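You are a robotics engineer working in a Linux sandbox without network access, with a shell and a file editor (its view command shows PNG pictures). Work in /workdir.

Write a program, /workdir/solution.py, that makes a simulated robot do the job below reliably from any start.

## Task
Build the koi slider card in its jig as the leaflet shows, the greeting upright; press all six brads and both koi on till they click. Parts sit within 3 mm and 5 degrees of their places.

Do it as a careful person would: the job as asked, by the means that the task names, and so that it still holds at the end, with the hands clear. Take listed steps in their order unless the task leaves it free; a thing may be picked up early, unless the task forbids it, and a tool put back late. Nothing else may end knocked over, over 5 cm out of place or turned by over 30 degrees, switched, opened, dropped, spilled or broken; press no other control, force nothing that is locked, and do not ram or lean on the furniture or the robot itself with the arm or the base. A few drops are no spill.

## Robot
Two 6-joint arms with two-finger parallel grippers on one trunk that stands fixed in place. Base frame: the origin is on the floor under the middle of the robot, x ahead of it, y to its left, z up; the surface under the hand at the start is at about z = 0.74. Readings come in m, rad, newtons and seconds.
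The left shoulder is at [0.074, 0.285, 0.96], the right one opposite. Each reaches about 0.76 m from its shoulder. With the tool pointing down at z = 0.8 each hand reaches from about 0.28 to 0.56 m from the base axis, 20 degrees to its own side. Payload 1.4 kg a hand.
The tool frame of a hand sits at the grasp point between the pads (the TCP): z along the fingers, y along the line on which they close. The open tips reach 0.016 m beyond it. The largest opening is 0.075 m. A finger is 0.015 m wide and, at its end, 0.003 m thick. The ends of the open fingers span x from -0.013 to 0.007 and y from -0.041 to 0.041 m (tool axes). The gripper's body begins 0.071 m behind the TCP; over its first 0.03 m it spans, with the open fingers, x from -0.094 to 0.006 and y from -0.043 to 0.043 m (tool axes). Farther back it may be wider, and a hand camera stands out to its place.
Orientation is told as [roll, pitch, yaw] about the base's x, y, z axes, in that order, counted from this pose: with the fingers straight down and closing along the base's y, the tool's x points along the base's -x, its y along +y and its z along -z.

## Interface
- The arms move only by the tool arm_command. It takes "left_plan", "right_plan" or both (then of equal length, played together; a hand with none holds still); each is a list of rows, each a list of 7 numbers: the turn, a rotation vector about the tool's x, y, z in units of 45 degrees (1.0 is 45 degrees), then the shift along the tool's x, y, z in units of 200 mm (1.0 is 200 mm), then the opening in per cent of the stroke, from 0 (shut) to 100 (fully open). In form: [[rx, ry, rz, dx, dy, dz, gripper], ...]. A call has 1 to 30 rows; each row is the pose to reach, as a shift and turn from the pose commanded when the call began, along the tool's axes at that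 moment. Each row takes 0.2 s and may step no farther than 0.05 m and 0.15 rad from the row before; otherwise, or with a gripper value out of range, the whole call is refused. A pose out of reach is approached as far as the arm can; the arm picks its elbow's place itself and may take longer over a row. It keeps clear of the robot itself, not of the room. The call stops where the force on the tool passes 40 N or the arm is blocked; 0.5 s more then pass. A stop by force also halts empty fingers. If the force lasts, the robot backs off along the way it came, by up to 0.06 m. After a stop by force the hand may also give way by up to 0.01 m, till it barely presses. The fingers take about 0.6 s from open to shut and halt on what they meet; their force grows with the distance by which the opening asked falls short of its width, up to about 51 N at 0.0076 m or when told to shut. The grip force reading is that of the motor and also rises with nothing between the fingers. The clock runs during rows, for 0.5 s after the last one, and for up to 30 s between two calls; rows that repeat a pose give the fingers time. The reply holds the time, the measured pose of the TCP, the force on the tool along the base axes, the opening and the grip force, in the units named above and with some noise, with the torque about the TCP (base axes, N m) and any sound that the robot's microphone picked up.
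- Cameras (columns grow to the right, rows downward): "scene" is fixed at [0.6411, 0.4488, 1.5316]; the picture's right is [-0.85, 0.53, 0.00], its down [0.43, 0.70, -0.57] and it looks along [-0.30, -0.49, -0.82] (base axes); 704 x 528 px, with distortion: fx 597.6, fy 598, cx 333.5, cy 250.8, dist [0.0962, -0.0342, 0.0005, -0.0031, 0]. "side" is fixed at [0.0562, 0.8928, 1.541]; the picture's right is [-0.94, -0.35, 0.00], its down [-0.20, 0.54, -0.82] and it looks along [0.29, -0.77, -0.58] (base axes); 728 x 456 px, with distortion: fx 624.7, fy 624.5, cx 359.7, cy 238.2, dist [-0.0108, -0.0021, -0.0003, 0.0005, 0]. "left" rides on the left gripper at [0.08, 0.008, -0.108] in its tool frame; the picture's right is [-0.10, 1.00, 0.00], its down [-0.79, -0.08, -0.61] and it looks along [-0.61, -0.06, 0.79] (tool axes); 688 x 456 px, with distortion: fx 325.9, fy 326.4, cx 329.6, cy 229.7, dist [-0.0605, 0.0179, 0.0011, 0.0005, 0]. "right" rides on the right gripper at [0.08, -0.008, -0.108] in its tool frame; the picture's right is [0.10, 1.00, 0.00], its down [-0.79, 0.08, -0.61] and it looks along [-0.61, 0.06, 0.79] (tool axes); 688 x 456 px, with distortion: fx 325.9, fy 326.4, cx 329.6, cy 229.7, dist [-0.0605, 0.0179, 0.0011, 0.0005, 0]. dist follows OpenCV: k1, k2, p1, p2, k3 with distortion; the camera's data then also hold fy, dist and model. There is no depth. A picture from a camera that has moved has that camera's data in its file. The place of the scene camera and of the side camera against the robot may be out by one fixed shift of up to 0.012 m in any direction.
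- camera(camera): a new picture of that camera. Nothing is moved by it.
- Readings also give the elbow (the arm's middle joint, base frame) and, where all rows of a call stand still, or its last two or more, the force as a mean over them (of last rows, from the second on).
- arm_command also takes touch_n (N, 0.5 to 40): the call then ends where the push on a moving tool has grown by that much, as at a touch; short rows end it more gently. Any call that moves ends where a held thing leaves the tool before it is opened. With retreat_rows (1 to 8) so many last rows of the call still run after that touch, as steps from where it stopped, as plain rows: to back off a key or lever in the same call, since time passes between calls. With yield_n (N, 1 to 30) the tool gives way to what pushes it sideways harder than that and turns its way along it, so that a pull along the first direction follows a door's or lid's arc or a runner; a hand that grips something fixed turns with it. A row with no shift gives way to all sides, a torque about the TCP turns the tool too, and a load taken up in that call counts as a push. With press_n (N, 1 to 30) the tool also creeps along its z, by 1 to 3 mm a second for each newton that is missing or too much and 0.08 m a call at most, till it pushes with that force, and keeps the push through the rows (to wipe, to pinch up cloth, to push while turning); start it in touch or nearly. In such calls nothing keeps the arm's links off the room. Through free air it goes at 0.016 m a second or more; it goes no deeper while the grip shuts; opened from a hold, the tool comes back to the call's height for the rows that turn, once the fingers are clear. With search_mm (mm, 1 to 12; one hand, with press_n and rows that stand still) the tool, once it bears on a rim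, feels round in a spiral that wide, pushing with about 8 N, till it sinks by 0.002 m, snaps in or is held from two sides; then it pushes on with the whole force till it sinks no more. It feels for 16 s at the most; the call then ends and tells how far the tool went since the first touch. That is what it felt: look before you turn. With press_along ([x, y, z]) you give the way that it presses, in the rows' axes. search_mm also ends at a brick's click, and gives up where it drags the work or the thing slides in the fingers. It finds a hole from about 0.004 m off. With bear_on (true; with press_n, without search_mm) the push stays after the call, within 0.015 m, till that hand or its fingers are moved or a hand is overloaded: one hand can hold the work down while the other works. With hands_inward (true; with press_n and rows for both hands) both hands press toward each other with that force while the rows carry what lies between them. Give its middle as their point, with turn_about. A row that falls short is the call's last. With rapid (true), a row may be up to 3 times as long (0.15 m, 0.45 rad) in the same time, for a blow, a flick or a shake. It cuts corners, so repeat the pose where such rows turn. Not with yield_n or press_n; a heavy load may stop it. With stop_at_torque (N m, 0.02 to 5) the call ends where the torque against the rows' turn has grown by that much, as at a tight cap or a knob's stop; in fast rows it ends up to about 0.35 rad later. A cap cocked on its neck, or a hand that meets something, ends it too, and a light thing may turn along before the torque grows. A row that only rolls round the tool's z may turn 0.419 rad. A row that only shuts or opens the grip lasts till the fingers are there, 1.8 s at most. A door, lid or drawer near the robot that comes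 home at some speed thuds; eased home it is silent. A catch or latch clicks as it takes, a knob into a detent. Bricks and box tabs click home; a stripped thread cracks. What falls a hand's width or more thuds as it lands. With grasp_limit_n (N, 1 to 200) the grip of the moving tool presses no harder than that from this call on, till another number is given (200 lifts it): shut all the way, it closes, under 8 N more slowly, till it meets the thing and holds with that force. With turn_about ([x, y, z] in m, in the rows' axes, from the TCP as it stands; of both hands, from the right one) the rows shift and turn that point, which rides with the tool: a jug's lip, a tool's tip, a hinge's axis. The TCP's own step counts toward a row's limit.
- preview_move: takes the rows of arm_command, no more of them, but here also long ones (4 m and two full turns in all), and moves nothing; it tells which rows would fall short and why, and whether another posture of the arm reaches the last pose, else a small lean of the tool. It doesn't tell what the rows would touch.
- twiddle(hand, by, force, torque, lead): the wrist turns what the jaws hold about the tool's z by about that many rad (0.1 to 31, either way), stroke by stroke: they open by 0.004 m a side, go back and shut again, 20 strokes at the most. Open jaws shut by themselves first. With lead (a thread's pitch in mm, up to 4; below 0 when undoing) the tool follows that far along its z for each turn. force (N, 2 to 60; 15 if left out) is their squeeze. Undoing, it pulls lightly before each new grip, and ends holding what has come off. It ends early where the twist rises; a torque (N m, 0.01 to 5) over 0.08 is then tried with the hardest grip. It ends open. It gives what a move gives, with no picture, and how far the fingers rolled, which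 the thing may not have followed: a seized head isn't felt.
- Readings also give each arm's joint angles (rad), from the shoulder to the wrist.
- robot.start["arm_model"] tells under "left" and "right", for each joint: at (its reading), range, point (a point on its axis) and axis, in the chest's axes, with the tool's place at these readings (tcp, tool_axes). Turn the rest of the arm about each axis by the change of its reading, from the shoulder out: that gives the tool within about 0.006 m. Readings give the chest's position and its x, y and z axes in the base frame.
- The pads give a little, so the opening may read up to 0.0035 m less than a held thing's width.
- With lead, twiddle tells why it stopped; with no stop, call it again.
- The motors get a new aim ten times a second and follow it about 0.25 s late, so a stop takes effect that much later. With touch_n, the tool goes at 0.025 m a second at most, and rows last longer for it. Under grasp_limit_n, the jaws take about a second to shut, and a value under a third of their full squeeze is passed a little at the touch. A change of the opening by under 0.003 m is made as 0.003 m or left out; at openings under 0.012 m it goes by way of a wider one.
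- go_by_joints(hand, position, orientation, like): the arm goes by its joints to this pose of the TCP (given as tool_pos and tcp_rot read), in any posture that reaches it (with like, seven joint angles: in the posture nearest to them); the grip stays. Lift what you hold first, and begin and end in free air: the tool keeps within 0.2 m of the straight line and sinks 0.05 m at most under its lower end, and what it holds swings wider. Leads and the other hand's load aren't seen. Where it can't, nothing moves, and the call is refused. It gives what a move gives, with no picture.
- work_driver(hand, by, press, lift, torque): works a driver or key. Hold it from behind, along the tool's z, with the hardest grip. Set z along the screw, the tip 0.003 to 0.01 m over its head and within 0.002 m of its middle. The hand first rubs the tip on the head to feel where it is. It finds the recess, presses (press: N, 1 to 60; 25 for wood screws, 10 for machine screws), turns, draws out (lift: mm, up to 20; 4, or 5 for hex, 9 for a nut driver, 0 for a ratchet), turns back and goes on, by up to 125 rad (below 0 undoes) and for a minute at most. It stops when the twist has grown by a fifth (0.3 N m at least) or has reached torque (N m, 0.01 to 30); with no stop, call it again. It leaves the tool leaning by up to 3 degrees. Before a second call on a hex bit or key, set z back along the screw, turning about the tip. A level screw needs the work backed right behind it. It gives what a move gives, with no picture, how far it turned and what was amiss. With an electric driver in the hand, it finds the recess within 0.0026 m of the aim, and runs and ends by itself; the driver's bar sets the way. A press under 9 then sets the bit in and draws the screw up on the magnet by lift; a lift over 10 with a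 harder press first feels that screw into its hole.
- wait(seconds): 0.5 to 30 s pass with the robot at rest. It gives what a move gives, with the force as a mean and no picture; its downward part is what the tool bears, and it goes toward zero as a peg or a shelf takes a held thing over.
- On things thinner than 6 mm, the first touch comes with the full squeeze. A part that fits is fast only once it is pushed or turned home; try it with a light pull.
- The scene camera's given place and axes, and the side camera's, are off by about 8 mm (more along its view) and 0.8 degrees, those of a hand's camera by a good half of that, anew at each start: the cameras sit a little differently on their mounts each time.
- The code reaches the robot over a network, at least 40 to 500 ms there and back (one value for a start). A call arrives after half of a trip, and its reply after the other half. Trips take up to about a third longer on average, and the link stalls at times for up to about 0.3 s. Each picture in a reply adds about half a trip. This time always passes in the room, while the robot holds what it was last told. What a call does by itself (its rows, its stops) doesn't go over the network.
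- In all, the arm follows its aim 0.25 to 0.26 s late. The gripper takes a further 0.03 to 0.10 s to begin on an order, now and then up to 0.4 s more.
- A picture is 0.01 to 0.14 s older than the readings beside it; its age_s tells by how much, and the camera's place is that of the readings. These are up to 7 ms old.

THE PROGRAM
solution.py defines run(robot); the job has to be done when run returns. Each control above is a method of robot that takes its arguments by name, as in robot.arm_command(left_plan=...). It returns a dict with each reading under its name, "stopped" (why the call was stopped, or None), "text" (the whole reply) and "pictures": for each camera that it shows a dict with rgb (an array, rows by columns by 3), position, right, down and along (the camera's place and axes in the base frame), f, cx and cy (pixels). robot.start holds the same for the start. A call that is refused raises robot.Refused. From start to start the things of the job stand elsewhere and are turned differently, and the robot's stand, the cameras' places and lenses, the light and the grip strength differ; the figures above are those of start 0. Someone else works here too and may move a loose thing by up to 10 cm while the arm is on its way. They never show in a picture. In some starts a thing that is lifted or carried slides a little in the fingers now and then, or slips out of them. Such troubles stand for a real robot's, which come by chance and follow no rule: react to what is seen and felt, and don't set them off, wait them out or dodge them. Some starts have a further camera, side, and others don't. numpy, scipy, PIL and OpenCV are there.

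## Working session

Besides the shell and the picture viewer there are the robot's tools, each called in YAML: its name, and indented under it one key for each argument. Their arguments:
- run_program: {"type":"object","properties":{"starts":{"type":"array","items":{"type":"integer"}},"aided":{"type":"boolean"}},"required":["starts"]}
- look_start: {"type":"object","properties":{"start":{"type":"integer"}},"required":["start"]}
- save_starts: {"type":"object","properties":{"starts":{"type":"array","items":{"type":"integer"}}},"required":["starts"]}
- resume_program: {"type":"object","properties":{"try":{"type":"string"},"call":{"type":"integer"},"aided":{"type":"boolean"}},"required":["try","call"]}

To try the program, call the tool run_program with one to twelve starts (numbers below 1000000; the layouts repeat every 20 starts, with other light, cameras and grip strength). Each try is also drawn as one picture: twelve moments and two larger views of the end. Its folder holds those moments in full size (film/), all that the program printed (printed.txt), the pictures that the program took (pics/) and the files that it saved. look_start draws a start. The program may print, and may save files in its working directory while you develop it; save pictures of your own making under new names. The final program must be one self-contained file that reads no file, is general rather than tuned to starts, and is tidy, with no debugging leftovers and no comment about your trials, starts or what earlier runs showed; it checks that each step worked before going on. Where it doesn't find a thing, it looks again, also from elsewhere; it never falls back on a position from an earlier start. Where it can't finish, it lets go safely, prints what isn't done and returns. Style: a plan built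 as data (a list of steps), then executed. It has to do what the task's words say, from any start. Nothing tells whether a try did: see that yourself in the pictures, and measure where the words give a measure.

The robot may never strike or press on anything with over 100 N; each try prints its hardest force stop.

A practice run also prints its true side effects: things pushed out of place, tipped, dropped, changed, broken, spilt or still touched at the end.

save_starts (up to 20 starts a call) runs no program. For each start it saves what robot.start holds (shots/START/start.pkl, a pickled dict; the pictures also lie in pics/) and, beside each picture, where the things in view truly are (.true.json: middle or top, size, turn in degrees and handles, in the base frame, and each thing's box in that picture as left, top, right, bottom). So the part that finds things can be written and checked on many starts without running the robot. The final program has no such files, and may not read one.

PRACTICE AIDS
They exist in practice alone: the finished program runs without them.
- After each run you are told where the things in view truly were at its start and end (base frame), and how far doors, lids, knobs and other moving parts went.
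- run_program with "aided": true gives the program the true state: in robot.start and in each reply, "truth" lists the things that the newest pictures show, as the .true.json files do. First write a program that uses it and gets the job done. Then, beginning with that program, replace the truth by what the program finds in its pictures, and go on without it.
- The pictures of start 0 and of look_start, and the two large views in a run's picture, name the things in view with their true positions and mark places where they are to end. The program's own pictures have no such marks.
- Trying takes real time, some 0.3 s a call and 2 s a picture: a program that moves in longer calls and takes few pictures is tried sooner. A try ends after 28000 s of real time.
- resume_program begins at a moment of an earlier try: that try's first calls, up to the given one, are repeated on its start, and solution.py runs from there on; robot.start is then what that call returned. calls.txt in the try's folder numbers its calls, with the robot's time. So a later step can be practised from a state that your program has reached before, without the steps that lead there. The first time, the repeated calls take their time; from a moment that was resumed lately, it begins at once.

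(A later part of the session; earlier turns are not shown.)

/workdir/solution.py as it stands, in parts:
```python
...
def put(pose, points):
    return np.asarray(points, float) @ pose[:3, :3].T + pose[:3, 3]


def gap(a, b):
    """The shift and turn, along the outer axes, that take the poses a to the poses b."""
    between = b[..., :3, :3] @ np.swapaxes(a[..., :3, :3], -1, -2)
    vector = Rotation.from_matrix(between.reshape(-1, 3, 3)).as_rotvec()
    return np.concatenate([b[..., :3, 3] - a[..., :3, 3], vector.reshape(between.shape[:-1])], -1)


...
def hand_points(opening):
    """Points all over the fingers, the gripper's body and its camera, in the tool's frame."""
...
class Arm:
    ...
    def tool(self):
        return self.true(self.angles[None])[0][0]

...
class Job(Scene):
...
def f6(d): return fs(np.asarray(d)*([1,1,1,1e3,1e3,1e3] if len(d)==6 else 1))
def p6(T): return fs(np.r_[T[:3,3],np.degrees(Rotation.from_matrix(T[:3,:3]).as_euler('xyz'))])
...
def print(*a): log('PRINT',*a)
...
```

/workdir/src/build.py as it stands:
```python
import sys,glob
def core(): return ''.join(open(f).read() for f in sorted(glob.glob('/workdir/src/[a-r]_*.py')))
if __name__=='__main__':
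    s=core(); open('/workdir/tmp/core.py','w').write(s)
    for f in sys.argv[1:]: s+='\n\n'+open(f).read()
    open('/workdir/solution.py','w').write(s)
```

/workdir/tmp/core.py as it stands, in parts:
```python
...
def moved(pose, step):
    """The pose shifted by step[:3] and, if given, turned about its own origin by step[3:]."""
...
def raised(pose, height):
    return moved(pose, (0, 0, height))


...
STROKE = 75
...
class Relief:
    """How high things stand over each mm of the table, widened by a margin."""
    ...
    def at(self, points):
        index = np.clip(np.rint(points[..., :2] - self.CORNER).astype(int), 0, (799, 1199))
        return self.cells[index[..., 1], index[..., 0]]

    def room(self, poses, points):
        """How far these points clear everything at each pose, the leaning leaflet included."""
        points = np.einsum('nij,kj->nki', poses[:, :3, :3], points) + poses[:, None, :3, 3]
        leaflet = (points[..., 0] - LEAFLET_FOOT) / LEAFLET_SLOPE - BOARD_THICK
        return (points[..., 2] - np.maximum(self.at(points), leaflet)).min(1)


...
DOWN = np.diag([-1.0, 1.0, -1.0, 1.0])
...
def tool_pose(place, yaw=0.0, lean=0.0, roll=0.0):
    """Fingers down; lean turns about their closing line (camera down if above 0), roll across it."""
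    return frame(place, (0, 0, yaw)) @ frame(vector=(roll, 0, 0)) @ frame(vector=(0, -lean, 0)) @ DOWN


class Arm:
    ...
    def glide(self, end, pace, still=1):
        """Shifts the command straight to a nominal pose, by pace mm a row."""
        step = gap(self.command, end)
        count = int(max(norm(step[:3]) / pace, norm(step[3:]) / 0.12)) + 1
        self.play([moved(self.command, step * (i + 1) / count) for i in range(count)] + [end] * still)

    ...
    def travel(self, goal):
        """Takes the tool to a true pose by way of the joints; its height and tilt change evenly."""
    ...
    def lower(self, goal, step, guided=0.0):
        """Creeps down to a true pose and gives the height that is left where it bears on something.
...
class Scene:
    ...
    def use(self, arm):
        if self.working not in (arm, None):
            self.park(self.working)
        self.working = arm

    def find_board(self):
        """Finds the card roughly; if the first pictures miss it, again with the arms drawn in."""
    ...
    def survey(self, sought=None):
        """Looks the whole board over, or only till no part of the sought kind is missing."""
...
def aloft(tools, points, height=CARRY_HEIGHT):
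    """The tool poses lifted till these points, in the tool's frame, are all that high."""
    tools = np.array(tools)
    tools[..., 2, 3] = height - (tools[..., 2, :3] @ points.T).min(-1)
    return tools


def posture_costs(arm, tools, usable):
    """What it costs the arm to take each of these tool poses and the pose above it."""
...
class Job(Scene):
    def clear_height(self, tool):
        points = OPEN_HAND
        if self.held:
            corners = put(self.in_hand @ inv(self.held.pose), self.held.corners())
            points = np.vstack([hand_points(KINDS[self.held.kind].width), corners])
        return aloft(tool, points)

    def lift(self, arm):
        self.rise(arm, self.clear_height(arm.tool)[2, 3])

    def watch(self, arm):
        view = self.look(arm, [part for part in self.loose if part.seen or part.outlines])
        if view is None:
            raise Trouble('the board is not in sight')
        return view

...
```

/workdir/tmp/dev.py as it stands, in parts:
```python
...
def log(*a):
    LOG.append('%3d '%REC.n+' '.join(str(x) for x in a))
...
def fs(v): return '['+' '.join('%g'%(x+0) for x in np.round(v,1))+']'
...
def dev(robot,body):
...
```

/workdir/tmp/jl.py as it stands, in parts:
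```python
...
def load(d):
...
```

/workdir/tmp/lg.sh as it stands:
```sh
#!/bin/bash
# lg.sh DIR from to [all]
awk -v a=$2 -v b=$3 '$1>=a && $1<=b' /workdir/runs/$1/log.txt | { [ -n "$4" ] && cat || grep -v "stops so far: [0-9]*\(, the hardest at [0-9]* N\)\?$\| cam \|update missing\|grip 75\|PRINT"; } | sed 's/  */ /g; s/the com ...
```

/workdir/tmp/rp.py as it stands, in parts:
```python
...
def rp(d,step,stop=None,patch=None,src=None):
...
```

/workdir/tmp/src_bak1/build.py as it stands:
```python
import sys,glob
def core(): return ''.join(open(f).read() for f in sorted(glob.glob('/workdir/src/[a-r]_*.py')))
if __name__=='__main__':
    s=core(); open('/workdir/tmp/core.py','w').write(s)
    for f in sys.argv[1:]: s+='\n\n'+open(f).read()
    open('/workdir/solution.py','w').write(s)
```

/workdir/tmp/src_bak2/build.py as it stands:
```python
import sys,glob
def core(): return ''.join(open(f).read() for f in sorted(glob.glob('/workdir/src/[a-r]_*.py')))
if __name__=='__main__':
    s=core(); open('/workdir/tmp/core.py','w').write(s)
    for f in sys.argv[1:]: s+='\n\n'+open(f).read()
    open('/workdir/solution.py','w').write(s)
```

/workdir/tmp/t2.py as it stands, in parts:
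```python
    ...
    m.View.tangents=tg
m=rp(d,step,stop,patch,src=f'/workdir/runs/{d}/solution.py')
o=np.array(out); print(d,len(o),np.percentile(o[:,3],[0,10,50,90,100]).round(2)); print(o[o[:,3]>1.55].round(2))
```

View /workdir/tmp/m1.png

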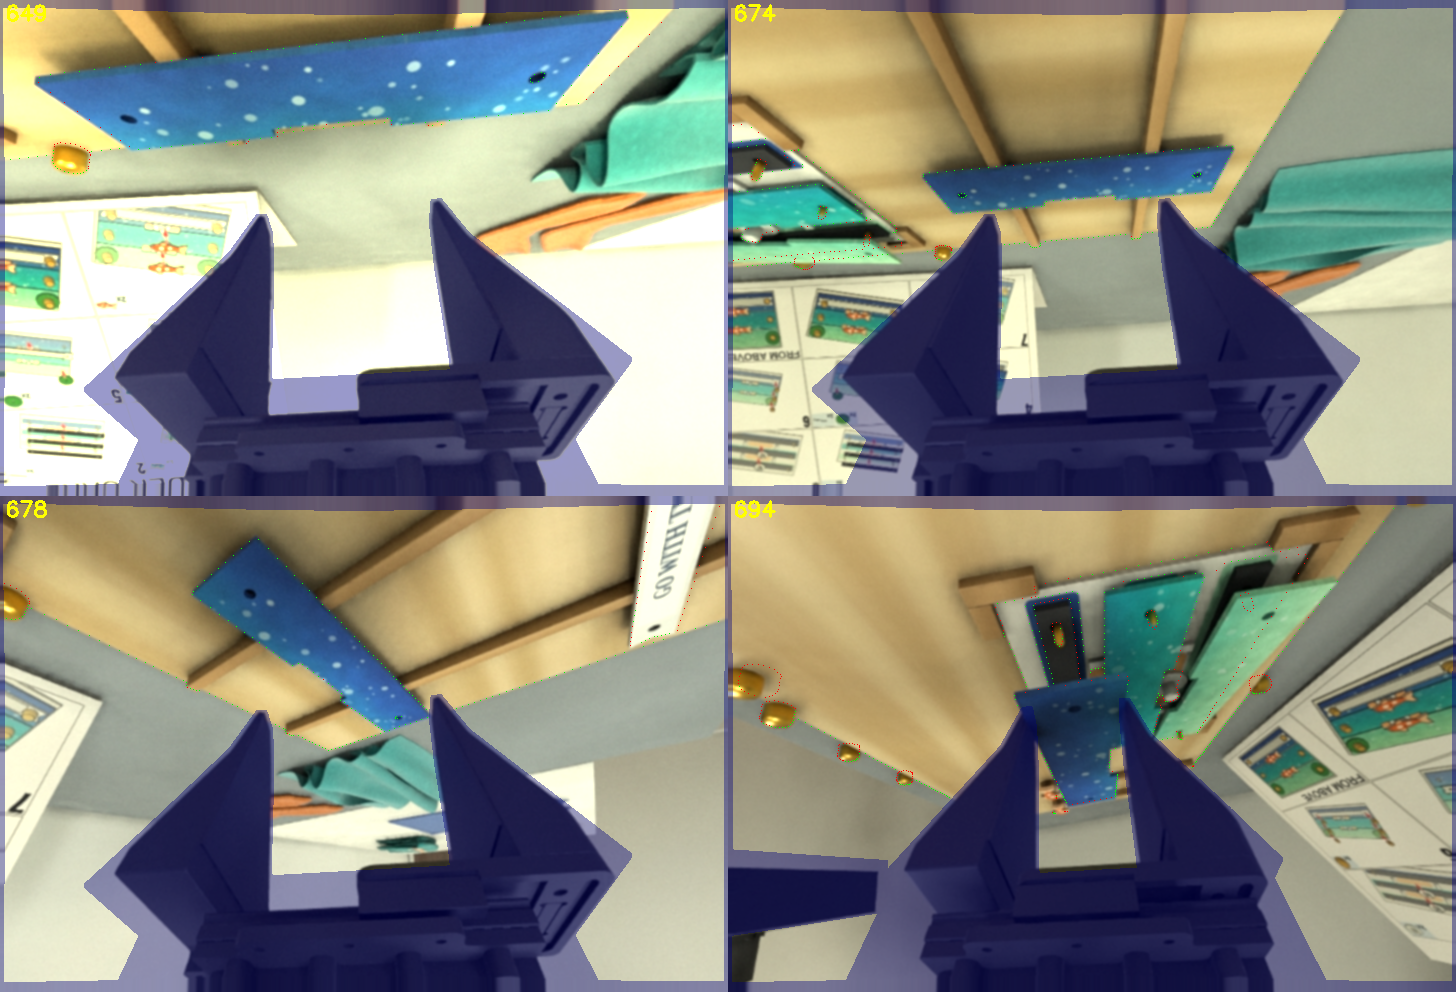

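```bash
cd /workdir/tmp; cat rp.py; cat > q1.py <<'E'
from rp import *
import numpy as np,sys
d,step,last=sys.argv[1],int(sys.argv[2]),int(sys.argv[3])
def patch(m):
    og=m.Job.let_go
    def lg(s,arm):
        P=m.put(arm.tool,m.hand_points(arm.width+1)); 
        loc=m.hand_points(arm.width+1)
        out=[]
        for sg in (-1,1):
            Q=P[(loc[:,1]*sg>0)&(loc[:,2]>-20)]; out.append(np.round(Q[Q[:,2].argmin()],1))
        held=arm.tool@s.in_hand
        print(m.REC.n,s.held.kind,'lowest',out,'held',m.p6(held),'tool',m.p6(arm.tool@m.DOWN),'eye',m.f6(m.gap(arm.nominal_eye,arm.eye)),[ (x['name'][:5],x['centre'],x.get('tilt')) for x in m.REC.truth if 'inked' in x['name'] or 'mint' in x['name']])
        og(s,arm)
    m.Job.let_go=lg
m=rp(d,step,last,patch,src=f'/workdir/runs/{d}/solution.py')
E
OMP_NUM_THREADS=1 python3 q1.py 043_start223 6 712;  OMP_NUM_THREADS=1 python3 q1.py 043_start203 6 630; tmp/lg.sh 2>/dev/null; ../tmp/lg.sh 043_start203 590 630
```

```text
"""rp(dir, step, stop): replay from the saved state of a step with the run's own or the present solution."""
import glob,pickle,cv2,sys,types,io,os
from replay import Replay,End
def rp(d,step,stop=None,patch=None,src=None):
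    d='/workdir/runs/'+d
    m=types.ModuleType('sol'); sys.modules['sol']=m; exec(compile(open(src or '/workdir/solution.py').read(),'solution.py','exec'),m.__dict__)
    if patch: patch(m)
    R=Replay(d,stop); m.REC=m.Recorder(R)
    try:
        if step<0: m.S=m.Job(m.REC); m.S.find_board(); m.S.survey(); step=0
        else:
            n,b=pickle.load(open(d+'/states.pkl','rb'))[step]
            R.files=R.files[sum(len(r.get('pictures',{})) for _,_,r in R.calls[:n]):]; R.i=m.REC.n=n
            m.S,m.OFF=m._U(io.BytesIO(b)).load()
        for st in m.PLAN[step:]:
            if not m.S.do(st): break
    except End: pass
    return m
def show(m,name='m1.png',view=None,wanted=None,zoom=None,scale=2):
    from ov import overlay
    return overlay(None,view,m.S.things,wanted or m.S.things,scale,zoom)
641 teal band lowest [array([ 22.1, -62.6,  10.6]), array([-22.2, -63. ,   5.9])] held [0.3 0.8 13.8 0.2 0 0.1] tool [-0.4 -67.2 24.3 -8 -40.2 95.7] eye [2.1 1.6 -2.1 -0.7 -2.1 -0.7] [('mint ', [0.632, -0.055, 0.759], 4), ('teal ', [0.587, -0.054, 0.765], 2), ('blue ', [0.647, 0.19, 0.76], 0)]
708 blue band lowest [array([-66.4,  64.6,   6.2]), array([-22.3,  63.1,  10.9])] held [-43.5 -0.7 13.1 -0.2 -0.1 0.1] tool [-44.9 66.1 25.1 7.1 -29.6 -92.9] eye [0.3 -0.3 -1.6 -2.1 -1.4 1.2] [('mint ', [0.634, -0.055, 0.764], 4), ('teal ', [0.586, -0.054, 0.758], 3), ('blue ', [0.543, -0.055, 0.764], 1)]
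624 teal band lowest [array([ 20.9, -64.1,  10.1]), array([-23.3, -63.8,   5.8])] held [-0.3 -0.5 14.1 -0.1 0.3 -0.2] tool [-1.5 -68.2 24 -7.3 -39.9 94.3] eye [-0.8 -1.7 -2.6 -0.1 -1.1 0.7] [('mint ', [0.631, -0.054, 0.757], 0), ('teal ', [0.586, -0.055, 0.765], 0), ('blue ', [0.647, 0.19, 0.76], 0)]
590 grip 50.9 width 50.8 force 0.0
593 fit mint band seen 95 sup 0.75 [45.3 0 7 0 0 0] mv [1.3 0 0 -0.3 0 0.3] T [-1.3 1 0] y-90 t0
593 ##### step 6 teal band on the middle strip
593 === teal band right at [-90.3 245.9 10 0 0 0.1] SEAT cost 2.42 grip [-91.7 177.7 22.4 -7.8 -39.7 95.1] seat [0 0 7 0 0 0] release [-1.5 -68.2 19.4
596 fit teal band seen 103 sup 0.89 [-89.7 245.4 10 0 0 0] mv [0.6 -0.6 0 0.1 0 -0.4] T [-0.3 -0.3 0] y-90 t0
600 lower left -0.6 calls 4 miss [-0.4 -0.5 0.6 -4.3 1.3 3.9] lag 3.7 Fz 0.6
601 fit teal band seen 98 sup 0.88 [-89.7 245.2 10 0 0 0.1] mv [-0.1 -0.1 0 0.1 0 0.5] T [-0.3 -0.2 0] y-90 t0
605 lower left -0.6 calls 4 miss [-0.1 0 0.6 -0.6 -1.8 1.5] lag 1.7 Fz 0.1
606 grip 0 width 40.9 force 28.4
607 fit teal band seen 72 sup 0.83 [-90 245.1 10.5 0 0 0.2] mv [-0.2 -0.1 -0.5 0 -0.3 1.9] T [0 -0.1 0.5] y-90 t0
611 fit teal band seen 73 sup 0.86 [-0.5 0.3 43.6 -0.5 0.4 -0.2] mv [0 0 0 -0.6 -0.2 -0.5] T [-0.5 0.7 0.4] y-90 t1
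615 lower left -1.6 calls 4 miss [1.1 -0.2 1.6 1.1 -1.1 1.7] lag -2.9 Fz -0.6
616 fit teal band seen 71 sup 0.93 [-0.9 0.1 27.1 -0.1 0 -0.1] mv [0 0 0 -0.1 0.1 -0.4] T [-0.1 -0.1 0.9] y-90 t0
624 lower left -0.0 calls 8 miss [0.6 0.4 0 1.5 -4.6 4.1] lag 1.6 Fz 0.3
625 grip 58.9 width 55.2 force 0.1Traceback (most recent call last):
  File "/workdir/tmp/q1.py", line 16, in <module>
    m=rp(d,step,last,patch,src=f'/workdir/runs/{d}/solution.py')
  File "/workdir/tmp/rp.py", line 16, in rp
    if not m.S.do(st): break
           ~~~~~~^^^^
  File "solution.py", line 1905, in g
    r=f(self,*a,**k); after(self,r,b,*a,**k); return r
  File "solution.py", line 1820, in do
    return self.straighten(step) if step.action == 'straighten' else self.mount(step)
                                                                     ~~~~~~~~~~^^^^^^
  File "solution.py", line 1785, in mount
    self.recover(failed)
    ~~~~~~~~~~~~^^^^^^^^
  File "solution.py", line 1765, in recover
    self.let_go(arm)
    ~~~~~~~~~~~^^^^^
  File "/workdir/tmp/q1.py", line 13, in lg
    print(m.REC.n,s.held.kind,'lowest',out,'held',m.p6(held),'tool',m.p6(arm.tool@m.DOWN),'eye',m.f6(m.gap(arm.nominal_eye,arm.eye)),[ (x['name'][:5],x['centre'],x.get('tilt')) for x in m.REC.truth if 'inked' in x['name'] or 'mint' in x['name']])
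                  ^^^^^^^^^^^
AttributeError: 'NoneType' object has no attribute 'kind'
```

```bash
cd /workdir; cat > tmp/q2.py <<'E'
import pickle,glob,re,sys
for d in sorted(glob.glob('/workdir/runs/03[5-9]_start*')+glob.glob('/workdir/runs/04*_start*')):
    try: st,C=pickle.load(open(d+'/rec.pkl','rb')); L=open(d+'/log.txt').read().split('\n')
    except Exception: continue
    step=None; out=[]
    for l in L:
        m=re.match(r'\s*(\d+) ##### step (\d+)',l)
        if m: step=int(m[2])
        m=re.match(r'\s*\d+ === .* (SEAT|FINAL|final).*release \[(.*)\]',l)
        if re.match(r'\s*\d+ === ',l): 
            r=re.search(r'release \[(.*?)\]',l); rel=r[1].split()[3:5] if r else ''
        m=re.match(r'\s*(\d+)\s+grip ([\d.]+) width ([\d.]+)',l)
        if m and step in (6,7) and 40<float(m[2])<75:
            n=int(m[1]); nb='mint' if step==6 else 'teal'
            def tl(k):
                t=[x for x in C[k-1][2].get('truth') or [] if nb in x['name']]
                return t[0].get('tilt') if t else None
            own=[x['centre'][2] for x in C[n-2][2].get('truth') or [] if ('teal' if step==6 else 'blue') in x['name'] and 'inked' in x['name']]
            out.append(f"s{step} r/l {rel} open {float(m[2]):.0f}->{float(m[3]):.0f} z{own} nb tilt {tl(n-1)},{tl(n)}")
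    print(d[-12:],' | '.join(out))
E
python3 tmp/q2.py | cut -c1-230
```

```text
035_start117 
036_start118 
037_start121 s6 r/l ['0', '0'] open 71->71 z[0.764] nb tilt 0,0 | s7 r/l ['0', '10'] open 71->71 z[0.763] nb tilt 2,1
037_start122 s6 r/l ['0', '0'] open 71->71 z[0.763] nb tilt 0,2 | s7 r/l ['0', '0'] open 71->71 z[0.761] nb tilt 1,0
037_start124 s6 r/l ['0', '-30'] open 71->71 z[0.765] nb tilt 2,0 | s7 r/l ['6.1', '-9.9'] open 71->71 z[0.762] nb tilt 0,1
037_start125 s6 r/l ['0', '-20'] open 71->71 z[0.761] nb tilt 0,2 | s7 r/l ['0', '-10'] open 71->71 z[0.767] nb tilt 1,0
037_start127 s6 r/l ['0', '-10'] open 71->71 z[0.764] nb tilt 0,2
037_start129 s6 r/l ['0', '0'] open 71->71 z[0.762] nb tilt 2,0 | s7 r/l ['6.1', '9.9'] open 71->71 z[0.763] nb tilt 0,2
037_start130 s6 r/l ['0', '10'] open 63->63 z[0.762] nb tilt 1,2 | s7 r/l ['6.1', '9.9'] open 71->71 z[0.761] nb tilt 0,0 | s7 r/l ['0', '0'] open 71->71 z[0.764] nb tilt 0,2
037_start131 s6 r/l ['0', '-40'] open 71->71 z[0.765] nb tilt 0,0 | s7 r/l ['12.2', '-9.8'] open 55->54 z[0.761] nb tilt 0,0 | s7 r/l ['6.4', '-19.9'] open 71->71 z[0.762] nb tilt 1,0
037_start132 s6 r/l ['0', '0'] open 47->47 z[0.764] nb tilt 5,1 | s7 r/l ['0', '0'] open 71->71 z[0.764] nb tilt 2,2
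037_start134 s6 r/l ['0', '-20'] open 71->71 z[0.764] nb tilt 1,2 | s7 r/l ['0', '-10'] open 71->71 z[0.763] nb tilt 0,0
037_start137 s6 r/l ['0', '0'] open 47->47 z[0.762] nb tilt 0,1 | s7 r/l ['0', '0'] open 71->71 z[0.764] nb tilt 2,0
037_start138 s6 r/l ['0', '-10'] open 47->47 z[0.762] nb tilt 0,0 | s7 r/l ['0', '0'] open 71->71 z[0.763] nb tilt 2,0
039_start140 s6 r/l ['0', '-20'] open 71->71 z[0.763] nb tilt 2,0 | s7 r/l ['0', '-10'] open 47->47 z[0.761] nb tilt 0,0
039_start141 s6 r/l ['0', '0'] open 71->71 z[0.764] nb tilt 0,1 | s7 r/l ['0', '0'] open 71->71 z[0.763] nb tilt 2,1
039_start144 s6 r/l ['0', '-30'] open 71->71 z[0.766] nb tilt 0,2 | s7 r/l ['6.1', '-9.9'] open 71->71 z[0.763] nb tilt 2,0
039_start147 s6 r/l ['0', '-10'] open 71->71 z[0.765] nb tilt 0,2 | s7 r/l ['0', '0'] open 71->71 z[0.763] nb tilt 2,2
039_start148 s6 r/l ['6.4', '-19.9'] open 59->59 z[0.763] nb tilt 2,1 | s7 r/l ['6.1', '-9.9'] open 71->71 z[0.763] nb tilt 2,0
039_start150 s6 r/l ['0', '10'] open 71->71 z[0.762] nb tilt 2,2 | s7 r/l ['6.1', '9.9'] open 71->71 z[0.772] nb tilt 0,0 | s7 r/l ['0', '0'] open 71->71 z[0.761] nb tilt 0,5
039_start153 s6 r/l ['0', '0'] open 71->71 z[0.763] nb tilt 2,2 | s7 r/l ['0', '0'] open 71->71 z[0.762] nb tilt 0,1
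039_start155 s6 r/l ['0', '-10'] open 71->71 z[0.763] nb tilt 0,1 | s7 r/l ['0', '0'] open 47->47 z[0.762] nb tilt 0,0
039_start156 s6 r/l ['0', '20'] open 71->71 z[0.763] nb tilt 1,2 | s7 r/l ['6', '0'] open 71->71 z[0.765] nb tilt 0,0
039_start159 s6 r/l ['0', '0'] open 71->71 z[0.765] nb tilt 0,2 | s7 r/l ['0', '0'] open 71->71 z[0.765] nb tilt 0,2
041_start163 s6 r/l ['-7.8', '-39.7'] open 63->63 z[0.762] nb tilt 5,2 | s7 r/l ['0', '30'] open 70->41 z[0.822] nb tilt 0,0
041_start166 s6 r/l ['-6.4', '19.9'] open 47->47 z[0.761] nb tilt 0,0
041_start183 s6 r/l ['-7.8', '-39.7'] open 63->63 z[0.763] nb tilt 2,0 | s7 r/l ['6.9', '-29.8'] open 71->71 z[0.766] nb tilt 2,12
041_start186 s6 r/l ['-6.4', '19.9'] open 59->55 z[0.762] nb tilt 0,1 | s7 r/l ['6.1', '-9.9'] open 71->71 z[0.762] nb tilt 1,0
042_start183 
043_start203 s6 r/l ['-7.8', '-39.7'] open 59->55 z[0.765] nb tilt 0,1 | s7 r/l ['6.9', '-29.8'] open 71->71 z[0.761] nb tilt 3,3 | s7 r/l ['10.2', '9.8'] open 71->71 z[0.765] nb tilt 3,3 | s7 r/l ['0', '-20'] open 71->71 z[0.774]
043_start206 s6 r/l ['-6.4', '19.9'] open 51->51 z[0.762] nb tilt 0,0 | s7 r/l ['-6', '0'] open 71->71 z[0.762] nb tilt 0,0
043_start223 s6 r/l ['-7.8', '-39.7'] open 63->63 z[0.765] nb tilt 4,17 | s7 r/l ['6.9', '-29.8'] open 71->71 z[0.764] nb tilt 3,13
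043_start226 s6 r/l ['-6.4', '19.9'] open 63->63 z[0.762] nb tilt 2,2 | s7 r/l ['-6', '0'] open 71->71 z[0.764] nb tilt 2,0
```

```bash
cd /workdir; tmp/lg.sh 043_start203 626 1100 | grep -E "===|lower|grip|>>" | head -60; grep PRINT runs/043_start203/log.txt | head -40 | cut -c1-120
```

```text
631 === blue band left at [61.1 245.8 10 0 0 0] SHOVE cost -4.30 grip [87.9 245.8 20.6 0 -40 0] seat [-8.9 245.8 10 0 0 0] release [17.9 245.8 20.6 0 
639 lower left -0.0 calls 4 miss [-0.2 0.5 0 -0.3 0.6 -2.3] lag 5.4 Fz 0.8
644 lower left -1.0 calls 4 miss [0.1 -0.1 1 -0.3 3.2 -2.8] lag 2.8 Fz 0.6
664 === blue band left at [-4.8 246 10.1 0 0 -0.9] SEAT cost 2.02 grip [-5.3 311.9 23.4 6.9 -29.8 -94.4] seat [-44 0 7 0 0 0] release [-45.6 65.9 20.3
669 lower left 0.2 calls 3 miss [0.6 0.2 -0.2 2.7 0.8 -2] lag 1.2 Fz -0.1
675 lower left 0.5 calls 5 miss [-0.4 -0.2 -0.5 -1.7 -0.6 3.9] lag 3.6 Fz -0.1
676 grip 0 width 40.9 force 28.5
689 lower left -1.7 calls 6 miss [0.1 0.1 1.7 3.3 -1.6 2] lag 1.0 Fz -0.8
695 lower left 0.1 calls 5 miss [-0.1 0 -0.1 -1.7 -0.6 2.1] lag 3.1 Fz 0.4
696 grip 70.9 width 71.0 force 0.1
698 === blue band left at [-4.8 245.5 10.5 0.1 0 -0.8] SET DOWN cost 0.80 grip [-6.1 275.8 23.9 6.1 -9.8 -91.9] seat [-174 225 10 0 0 0] release [-175
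703 === blue band left at [-4.8 245.5 10.5 0.1 0 -0.8] SET DOWN cost 0.97 grip [-7.2 271.5 22 10.2 9.9 -89] seat [-174 225 10 0 0 0] release [-176.7 2
709 lower left -1.8 calls 4 miss [0.2 -0.2 1.8 -1.3 1.6 -1.7] lag 2.8 Fz -0.8
714 lower left 0.3 calls 4 miss [0 0.4 -0.3 -0.5 -1.5 -1] lag 3.3 Fz 1.6
715 grip 0 width 40.6 force 28.5
726 lower left 0.4 calls 6 miss [-0.5 0 -0.4 0.9 0.1 -0.1] lag 2.3 Fz -0.1
733 lower left 3.9 calls 6 miss [-0.8 -0.6 -3.9 -5.2 8.7 -3.7] lag 10.8 Fz 5.5
734 grip 70.6 width 70.7 force 0.0
736 === blue band right at [-174 225 10 0 0 0] SEAT cost 1.65 grip [-174 161.4 25.9 0 -20 90] seat [-44 0 7 0 0 0] release [-44 -63.6 22.9 0 -20 90] 5
743 lower left -2.2 calls 3 miss [0.3 0.6 2.2 2.1 -1.9 1.6] lag 1.3 Fz -0.1
749 lower left 0.6 calls 5 miss [-0.5 -0.1 -0.6 1.5 0.2 0.9] lag 2.4 Fz 0.8
750 grip 0 width 40.9 force 28.8
771 lower left 0.2 calls 12 miss [-0.8 -0.5 -0.2 -1 -0.9 1.7] lag 2.0 Fz 0.5
772 grip 70.9 width 71.0 force 0.2
381 PRINT lay slider in the far lane: the slider does not go on
628 PRINT lay teal band on the middle strip: the board is not in sight
681 PRINT lay blue band on the near strip: the board is not in sight
701 PRINT lay blue band on the near strip: the board is not in sight
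755 PRINT lay blue band on the near strip: the board is not in sight
758 PRINT lay blue band on the near strip: out of the right arm's reach
759 PRINT lay blue band on the near strip: out of the right arm's reach
759 PRINT lay blue band on the near strip: out of the right arm's reach
759 PRINT lay blue band on the near strip: out of the right arm's reach
759 PRINT lay blue band on the near strip: out of the right arm's reach
759 PRINT lay blue band on the near strip: out of the right arm's reach
759 PRINT lay blue band on the near strip: out of the right arm's reach
759 PRINT lay blue band on the near strip: out of the right arm's reach
759 PRINT lay blue band on the near strip: out of the right arm's reach
776 PRINT not done: lay blue band on the near strip
776 PRINT not done: lay lily pad on the far left pin
776 PRINT not done: lay lily pad on the far right pin
776 PRINT not done: lay banner on the near pins
776 PRINT not done: press brad on the far left pin
776 PRINT not done: press brad on the far right pin
776 PRINT not done: press brad on the middle left pin
776 PRINT not done: press brad on the middle right pin
776 PRINT not done: press brad on the near left pin
776 PRINT not done: press brad on the near right pin
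776 PRINT not done: press koi on the far slider
776 PRINT not done: press koi on the near slider
776 PRINT not done: straighten koi on the far slider
776 PRINT not done: straighten koi on the near slider
```

```bash
cd /workdir; tmp/lg.sh 043_start223 205 290; tmp/lg.sh 043_start223 412 448
```

```text
205 fit strip seen 86 sup 0.80 [-44.1 0 3 0 0 0.1] mv [-0.1 0 0 0 0 1.5] T [0.1 0 0.5] y-90 t0
205 ##### step 3 slider in the far lane
205 === slider right at [-116.9 -39.6 0 0 0 0] SEAT cost 0.98 grip [-122.1 -33.3 21 -16.1 29 97] seat [22 0 3 0 0 30] release [14.3 2.8 24 -16.1 29 12
208 fit slider seen 87 sup 1.00 [-117.1 -39.9 0 0 0 0] mv [-0.2 -0.4 0 0 0 0] T [0.1 -0.1 0] y-90 t0
212 lower left 0.1 calls 4 miss [0 0.1 -0.1 -1.4 1.7 -0.8] lag 2.2 Fz 0.0
213 fit slider seen 73 sup 1.00 [-117.1 -40.3 0 0 0 0] mv [0 -0.3 0 0 0 0] T [0.1 0.3 0] y-90 t0
222 lower left 1.4 calls 9 miss [-0.3 -0.1 -1.4 7.1 5.4 -3.4] lag 12.6 Fz 3.2
223 grip 0 width 9.0 force 31.1
224 fit slider seen 40 sup 0.85 [-117 -40.8 1 0 0 0] mv [0.1 -0.5 0 0 0 0] T [0 -0.2 0] y-91 t3
228 fit slider seen 46 sup 0.96 [21.5 3.2 44.6 0.2 -0.2 29.9] mv [0.5 0.5 0.3 0 0 0] T [-0.5 0.9 -1.6] y-61 t10
233 lower left 0.6 calls 5 miss [-0.8 0.6 -0.6 1.8 -5.7 2.7] lag 0.3 Fz -0.5
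234 fit slider seen 47 sup 0.94 [22.8 -0.4 17.6 0.1 0.3 29.8] mv [0.1 0.1 0.1 0 0 0] T [-0.9 -0.7 -1.6] y-62 t10
245 lower left 2.2 calls 11 miss [-1.8 -0.7 -2.2 3.9 10.9 3.7] lag 12.6 Fz 3.4
247 fit slider seen 44 sup 0.95 [20.5 -2.1 19.5 -0.5 0.7 29.8] mv [0 0.1 0.1 0 0 0] T [-0.6 -1 -1.5] y-62 t9
252 lower left -3.4 calls 5 miss [1.3 0.4 3.4 -1.1 -3.5 -4.3] lag 0.7 Fz -0.1
253 fit slider seen 43 sup 0.81 [20.6 -0.2 13.5 0.2 0.1 30.2] mv [0 0 0 0 0 0] T [-0.7 -0.8 -1.5] y-61 t10
262 lower left 2.3 calls 9 miss [-2.3 0.1 -2.3 -0.2 14.4 1.6] lag 12.8 Fz 3.1
264 fit slider seen 41 sup 0.93 [20.6 -2 20.9 -0.5 0.7 30] mv [0 0 0 0 0 0] T [-0.6 -0.1 -0.9] y-61 t10
268 lower left -0.1 calls 4 miss [-0.3 0 0.1 -3.3 6.6 -0.3] lag 2.8 Fz 0.3
269 fit slider seen 44 sup 0.91 [21.7 0.7 17.1 -0.1 -0.4 30] mv [0.1 0.1 0.1 0 0 0] T [-0.6 -0.7 -1.1] y-61 t11
279 lower left 2.4 calls 10 miss [-2.4 -1 -2.4 0.6 18.5 3.3] lag 13.7 Fz 1.7
281 fit slider seen 45 sup 0.91 [19.8 0.9 21.5 -0.1 0.3 30] mv [0.1 0.1 0.1 0 0 0] T [-0.8 -1 -1.5] y-61 t11
284 lower left -0.5 calls 3 miss [-0.1 0 0.5 -1.5 -0.1 -3.7] lag 3.9 Fz 0.9
285 fit slider seen 44 sup 0.95 [22.6 0.2 16.5 0.3 -0.1 30.3] mv [0 0 0 0 0 0] T [-0.7 -0.1 -1.5] y-61 t11
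412 === slider right at [-117.1 -40.3 0 0 0 0] SEAT cost 1.01 grip [-124.2 -44.4 22.7 0 -40 30] seat [22 0 3 0 0 0] release [14.9 -4.1 25.7 0 -40 30] 
414 fit slider seen 97 sup 0.77 [-116.6 -39.6 0.2 0 0 0] mv [0.4 0.7 0.2 0 0 0] T [0.6 0.6 -0.2] y-90 t0
417 lower left -0.2 calls 3 miss [0.1 0.2 0.2 -1.5 -5.3 1.5] lag 2.3 Fz 0.7
418 fit slider seen 100 sup 0.70 [-116.5 -39.6 0 0 0 0] mv [0.1 0 -0.1 0 0 0] T [0.5 0.6 0] y-90 t0
423 lower left -0.5 calls 5 miss [0.6 0.3 0.5 -0.3 0.3 0.1] lag 3.4 Fz 1.1
424 grip 0 width 8.7 force 39.1
425 fit slider seen 64 sup 0.67 [-116.8 -39.3 0.3 0 0 0] mv [-0.2 0.3 -0.7 0 0 0] T [0.8 0.3 0.7] y-90 t1
429 fit slider seen 17 sup 0.53 [21.7 0.9 45.3 0.1 0 -0.1] mv [-0.3 0 -1 0 0 0] T [1.3 1.2 0.7] y-91 t1
435 lower left -0.2 calls 6 miss [-0.8 0 0.2 -0.1 1.6 -1] lag 5.8 Fz 0.5
436 fit slider seen 55 sup 0.69 [23.2 -0.1 17.5 0 -0.1 0] mv [0.2 0 0.7 0 0 0] T [0.9 0.1 0.5] y-90 t1
444 lower left -0.7 calls 8 miss [0 -0.2 0.7 -0.8 3 -0.5] lag 6.6 Fz 0.5
445 grip 18.4 width 18.6 force 0.1
448 fit slider seen 59 sup 0.71 [22.3 -0.4 2.9 0 0 0] mv [0.3 -0.4 -0.1 0 0 0] T [0.7 0.4 0.1] y-90 t0
448 ##### step 4 slider in the near lane
448 === slider right at [-117.3 39.7 0 0 0 0] SEAT cost 0.47 grip [-122.5 45 22.7 0 30 135] seat [-22 0 3 0 0 135] release [-22 -7.4 25.7 0 30 -90] 1.
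```

```bash
cd /workdir; for d in 043_start206 043_start226; do a=$(grep "##### step 17" runs/$d/log.txt | awk '{print $1}'); awk -v a=$a '$1>=a' runs/$d/log.txt | grep -E "#####|===|PRINT|press|lower|>> .*(stop|reach|snap|click)|located|grip [0-9]" | grep -v "stops so far: [0-9]*\(, the hardest at [0-9]* N\)\?$\|grip 75" | sed 's/  */ /g' | cut -c1-210 | head -48; echo; done
```

```text
966 ##### step 17 koi on the far slider
973 located True slider [21.4 1.9 3 0 0 0] TRUE-est [0.6 -0.9 0] y-75 t0
973 === koi left at [-90.2 -190.1 8 0 0 0.3] SEAT cost 2.72 grip [-92.7 -185.9 26.9 13 -39.3 -98] seat [21.4 1.9 10.5 0 0 0] release [18.9 6.1 29.4 13 -39.3 -98.3] 1.3s
979 lower left -2.2 calls 4 miss [0.4 0.4 2.2 -1.1 -1.1 2.5] lag 0.5 Fz 0.8
984 lower left 0.6 calls 4 miss [-1.7 -0.6 -0.6 -0.6 -1.8 -2.2] lag 1.4 Fz -0.9
985 grip 0 width 21.8 force 26.6
995 lower left -3.9 calls 5 miss [0.8 0.2 3.9 0.4 -4.3 -5] lag -1.2 Fz 0.8
1006 lower left 3.2 calls 10 miss [-4.1 2 -3.2 8.9 16.5 4.4] lag 12.7 Fz 2.3
1012 lower left -4.3 calls 4 miss [0.3 -2.1 4.3 -1.2 -0.9 -3.3] lag -4.4 Fz -1.5
1024 lower left 3.2 calls 11 miss [-4.5 2.4 -3.2 13.5 21.4 4.2] lag 12.1 Fz 2.6
1026 lower left 0.2 calls 0 miss [2.3 -0.7 -0.2 -1.6 -10.3 -1.1] lag -7.9 Fz -0.7
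1042 lower left 3.1 calls 15 miss [-3.8 1.5 -3.1 8 21.9 1.1] lag 12.8 Fz 3.1
1044 lower left -0.8 calls 0 miss [3.1 2.1 0.8 -1 -12.6 -2.8] lag -8.9 Fz -0.5
1060 lower left 3.0 calls 15 miss [-4.9 1.8 -3 6.7 28.5 -1.4] lag 12.7 Fz 2.0
1065 lower left 0.3 calls 3 miss [-0.5 0.3 -0.3 2.7 1.5 -2.5] lag 0.1 Fz 0.2
1077 lower left 3.5 calls 11 miss [-4.1 2.5 -3.5 13.5 21 -2.9] lag 12.3 Fz 3.5
1079 lower left -0.3 calls 0 miss [-1.4 1 0.3 2.9 -8.4 -2.4] lag -8.3 Fz -0.2
1095 lower left 3.3 calls 15 miss [-5.6 2.3 -3.3 9.2 26.5 -1.3] lag 13.2 Fz 1.9
1097 lower left 0.5 calls 0 miss [2.3 -2 -0.5 0.6 -5.6 -0.7] lag -7.2 Fz -0.5
1113 lower left 3.2 calls 15 miss [-5 2.8 -3.2 12.8 27.5 2.1] lag 13.3 Fz 2.7
1117 lower left -0.0 calls 2 miss [-0.1 1.1 0 -0.9 -0.2 -4.6] lag -1.8 Fz 0.3
1133 lower left 0.5 calls 15 miss [-3.3 0.3 -0.5 4.6 15.5 1.7] lag 8.0 Fz 3.2
1134 grip 0 width 21.3 force 53.2
1135 press 16 F [-2.4, 0.4, 1.8] tool [22.6 7.2 28.6 13.4 -39 -101.1] w 21.3
1136 press 21 F [6.8, -1.6, 2.0] tool [23.3 8.3 28.5 13.2 -39.3 -100.7] w 21.3
1137 press 26 F [-3.4, 0.0, 3.4] tool [22.5 7.2 27.7 12.7 -39.6 -100.2] w 21.3
1138 >> stops so far: 1 | stopped in row 15 (left hand): the arm was blocked (hand on something outside); the commanded pose is now the measured one
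1138 PRINT press koi on the far slider: the left arm was stopped (stopped in row 15 (left hand): the arm was blocked (hand on something outside); the commanded pose is now the measured one)
1148 lower left -0.0 calls 4 miss [0.2 -0.6 0 -5.9 0.1 -1] lag -0.7 Fz 0.2
1154 lower left 0.6 calls 5 miss [0.1 -0.5 -0.6 -0.2 -3.4 0.5] lag 0.4 Fz 1.3
1155 grip 39.3 width 39.5 force 0.0
1164 located True slider [20 -6.1 3 0 0 0] TRUE-est [1 -0.9 0] y-76 t0
1164 === koi left at [-90.4 -190.4 8.3 0 0 0.3] SEAT cost 3.04 grip [-91.7 -184.1 26.4 9.3 -49.6 -96.8] seat [20 -6.1 10.5 0 0 0] release [18.7 0.3 28.6 9.3 -49.6 -97.1] 1.8s
1170 lower left -1.3 calls 4 miss [0.1 -0.2 1.3 -0.5 1.3 0.4] lag 1.1 Fz 1.1
1175 lower left -0.4 calls 4 miss [0.5 0 0.4 3.5 -1.8 1.2] lag -0.3 Fz 0.7
1176 grip 0 width 21.8 force 27.3
1184 lower left 0.2 calls 3 miss [1.4 0 -0.2 -2.4 -7.5 2.4] lag -1.1 Fz 0.1
1197 lower left 3.6 calls 12 miss [-4.2 2.6 -3.6 16.1 21.6 5.9] lag 13.3 Fz 3.1
1201 lower left -1.3 calls 2 miss [1.9 -0.4 1.3 -5.7 -5.7 1.7] lag -2.3 Fz 0.9
1214 lower left 3.0 calls 12 miss [-4.8 2.5 -3 12.4 21.2 1.5] lag 13.4 Fz 3.0
1218 lower left -3.6 calls 2 miss [3 -1.1 3.6 -3.4 -7.6 2.7] lag -5.3 Fz -0.7
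1231 lower left 3.0 calls 12 miss [-3.9 2.8 -3 15.3 18.1 6.7] lag 12.8 Fz 2.5
1233 lower left 0.3 calls 0 miss [4.2 1.5 -0.3 -6 -17.6 2.4] lag -7.6 Fz -0.5
1249 lower left 2.2 calls 15 miss [-4.4 1.7 -2.2 13 19.9 2.7] lag 12.1 Fz 3.0
1250 grip 0 width 21.6 force 53.7
1251 press 16 F [5.0, -0.4, 2.1] tool [24.3 -0.7 31.1 11.1 -50.8 -98.2] w 21.6
1252 press 21 F [3.6, 0.9, 0.6] tool [21 0.9 26.5 9.3 -50.3 -96.7] w 21.6
1253 press 26 F [2.0, 0.1, 3.1] tool [20.7 1.4 25.4 9.6 -50 -96.8] w 21.6

913 ##### step 17 koi on the far slider
919 located True slider [20.8 1.1 3 0 0 0] TRUE-est [1.2 -1.1 0] y-90 t0
919 === koi left at [-89.9 -190.1 8 0 0 0] SEAT cost 2.74 grip [-92.4 -185.9 26.9 13 -39.3 -98.3] seat [20.8 1.1 10.5 0 0 0] release [18.4 5.3 29.4 13 -39.3 -98.3] 1.3s
925 lower left -1.6 calls 4 miss [1.1 0 1.6 -3 -2.5 -2.6] lag 2.8 Fz 0.7
930 lower left -1.4 calls 4 miss [0.6 0 1.4 -0.5 -2.6 1.1] lag 2.6 Fz 0.3
931 grip 0 width 21.7 force 27.0
940 lower left 0.1 calls 4 miss [0 0 -0.1 -0.3 -2.3 2.3] lag 2.3 Fz 0.7
953 lower left 1.4 calls 12 miss [-2.2 0.2 -1.4 6.5 6.6 -1] lag 13.2 Fz 2.4
954 grip 0 width 21.4 force 52.9
955 press 16 F [6.0, -0.8, 0.6] tool [21.3 3 29.5 13.1 -39.6 -99.7] w 21.4
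956 press 21 F [-3.5, 0.2, 2.8] tool [19.8 4 28.6 11.7 -39.6 -98.9] w 21.4
957 press 26 F [-2.0, -0.6, 1.8] tool [20.1 3.9 28.7 11.4 -39.7 -98.7] w 21.4
958 >> stops so far: 1 | stopped in row 15 (left hand): the arm was blocked (hand on something outside); the commanded pose is now the measured one
958 PRINT press koi on the far slider: the left arm was stopped (stopped in row 15 (left hand): the arm was blocked (hand on something outside); the commanded pose is now the measured one)
970 lower left 0.0 calls 6 miss [0.3 -0.5 0 -2.2 0.9 1.8] lag 1.2 Fz 0.0
976 lower left -0.4 calls 5 miss [0 -0.6 0.4 0.9 -2.1 -1.5] lag 0.3 Fz 1.3
977 grip 39.4 width 39.4 force 0.1
985 located True slider [19.9 7.4 3 0 0 0] TRUE-est [1.1 -1.4 0] y-78 t0
985 === koi left at [-90.5 -190.4 8.2 0 0 0.1] SEAT cost 2.36 grip [-93.1 -188.5 27.4 11.5 -29.5 -95.6] seat [19.9 7.4 10.5 0 0 0] release [17.3 9.3 29.8 11.5 -29.5 -95.7] 1.3s
990 lower left -1.2 calls 3 miss [-0.2 -0.5 1.2 -1.9 -1.2 -2] lag 0.6 Fz -0.7
995 lower left -2.7 calls 4 miss [0.4 -0.5 2.7 0.6 -0.3 4.1] lag -1.2 Fz -1.8
996 grip 0 width 21.7 force 27.1
1005 lower left 0.1 calls 4 miss [-0.8 0 -0.1 1.1 0.2 -1.6] lag 0.7 Fz 0.9
1017 lower left 3.4 calls 11 miss [-1.8 0.7 -3.4 9.8 4.7 1.3] lag 12.7 Fz 4.2
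1021 lower left -3.5 calls 2 miss [2.1 -0.9 3.5 -5 -7.1 -2] lag -5.8 Fz -0.1
1034 lower left 3.5 calls 12 miss [-1.4 0.7 -3.5 4.6 8.9 1.1] lag 12.5 Fz 4.2
1038 lower left -0.6 calls 2 miss [0 0.8 0.6 -4.3 1.5 -4.9] lag -0.3 Fz 0.1
1050 lower left 2.8 calls 11 miss [-2.2 0.8 -2.8 5.7 9.2 -1.3] lag 12.1 Fz 4.5
1052 lower left -1.2 calls 0 miss [3.7 2.1 1.2 -2.7 -16.2 -1.5] lag -9.6 Fz -1.0
1068 lower left 3.4 calls 15 miss [-3.5 1 -3.4 6.6 20 -2] lag 12.7 Fz 5.3
1070 lower left -0.9 calls 0 miss [4.7 -1.5 0.9 -2 -12.2 -0.6] lag -9.2 Fz -0.6
1084 lower left 3.3 calls 13 miss [-0.5 0.5 -3.3 3.6 3.3 0.7] lag 8.3 Fz 4.7
1086 lower left -0.7 calls 0 miss [-0.5 -0.7 0.7 -0.5 -9.3 -1.9] lag -8.8 Fz -1.1
1102 lower left 3.3 calls 15 miss [-3 1.5 -3.3 7.5 15.3 -0.7] lag 12.9 Fz 5.4
1104 lower left -1.7 calls 0 miss [3.7 -3.5 1.7 -1.7 -14.9 -2] lag -9.7 Fz 0.3
1119 lower left 4.5 calls 14 miss [-5.4 1.9 -4.5 7.5 30.8 0.8] lag 12.1 Fz 3.4
1121 lower left -1.0 calls 0 miss [2.5 5.3 1 -4.1 -9.3 1.3] lag -8.9 Fz -0.6
1137 lower left 3.7 calls 15 miss [-6.6 1.7 -3.7 9.1 35.5 -1.5] lag 13.7 Fz 2.9
1139 lower left -1.5 calls 0 miss [2.5 -6.5 1.5 -1 -12.7 -1.9] lag -9.6 Fz -2.0
1155 lower left 3.8 calls 15 miss [-5.5 2.3 -3.8 9 24.4 2.4] lag 13.6 Fz 4.5
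1157 lower left -2.0 calls 0 miss [3.3 8.4 2 -1.7 -10.5 1] lag -9.9 Fz -0.3
1173 lower left 3.4 calls 15 miss [-5.8 2 -3.4 13.3 23.1 1.1] lag 13.3 Fz 3.7
1174 PRINT press koi on the far slider: the koi does not go on
1184 lower left -1.7 calls 6 miss [0.1 -0.1 1.7 0 0.2 1.3] lag -2.3 Fz -0.2
1189 lower left 0.5 calls 4 miss [0.2 -0.9 -0.5 1.6 -1.1 -2.7] lag -1.5 Fz -0.3
1190 grip 39.7 width 39.7 force 0.1
1199 located True slider [19.7 4.8 3 0 0 0] TRUE-est [1.3 -0.8 0] y-78 t0
1199 === koi left at [-91.2 -190.9 8.4 0 0 -0.2] SEAT cost 2.92 grip [-93.8 -189 27.6 11.5 -29.5 -96] seat [19.7 4.8 10.5 0 0 0] release [17.1 6.7 29.8 11.5 -29.5 -95.7] 2.6s
```

```bash
cd /workdir; cat > tmp/x_touch.py <<'E'

def touch_test(robot):
    job=Job(robot); job.find_board(); job.survey()
    relief=Relief(job.things,32)
    for arm in job.arms[::-1]:
        job.use(arm)
        spots=[(x,y) for x in range(-170,-100,10) for y in range(-130,131,10) if relief.at(np.array([x,y,0.]))<=0 and y*arm.sign>=0]
        x,y=min(spots,key=lambda s:abs(abs(s[1])-110)+abs(s[0]+130))
        for lean,roll in [(0,0),(15,0),(30,0),(40,0),(50,0),(-15,0),(-30,0),(-40,0),(0,14),(0,-14),(40,12)]:
            best=None
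            tools=np.array([tool_pose((x,y,0),yaw,np.radians(lean),np.radians(roll)) for yaw in np.radians(np.arange(-180,180,15))])
            tools=aloft(tools,hand_points(24),0)
            c=posture_costs(arm,tools,Relief(job.things,6).room(tools,hand_points(24))>-0.1)
            if c.min()==np.inf: log('none',lean,roll); continue
            g=tools[c.argmin()]
            try:
                job.lift(arm); arm.opening=STROKE; arm.travel(job.clear_height(g)); job.watch(arm)
                arm.opening=24; arm.lower(raised(g,10),8); job.watch(arm)
                zs=[]
                for k in range(14):
                    arm.glide(moved(arm.command,(0,0,-1.5)),4.5,still=2)
                    zs.append(put(arm.tool,hand_points(24))[:,2].min())
                    if len(zs)>4 and zs[-4]-zs[-1]<0.7 and zs[-1]<4: break
                job.watch(arm)
                log('TOUCH',arm.side,lean,roll,'low before/after look %.1f %.1f'%(zs[-1],put(arm.tool,hand_points(24))[:,2].min()),fs(zs),p6(arm.tool@DOWN),'Fz',arm.push)
            except Trouble as t: log('TOUCH trouble',t)
        job.lift(arm)
def run(robot): dev(robot,touch_test)
E
cd src; python3 build.py ../tmp/dev.py ../tmp/x_job.py ../tmp/x_touch.py
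```

```text
(no output)
```

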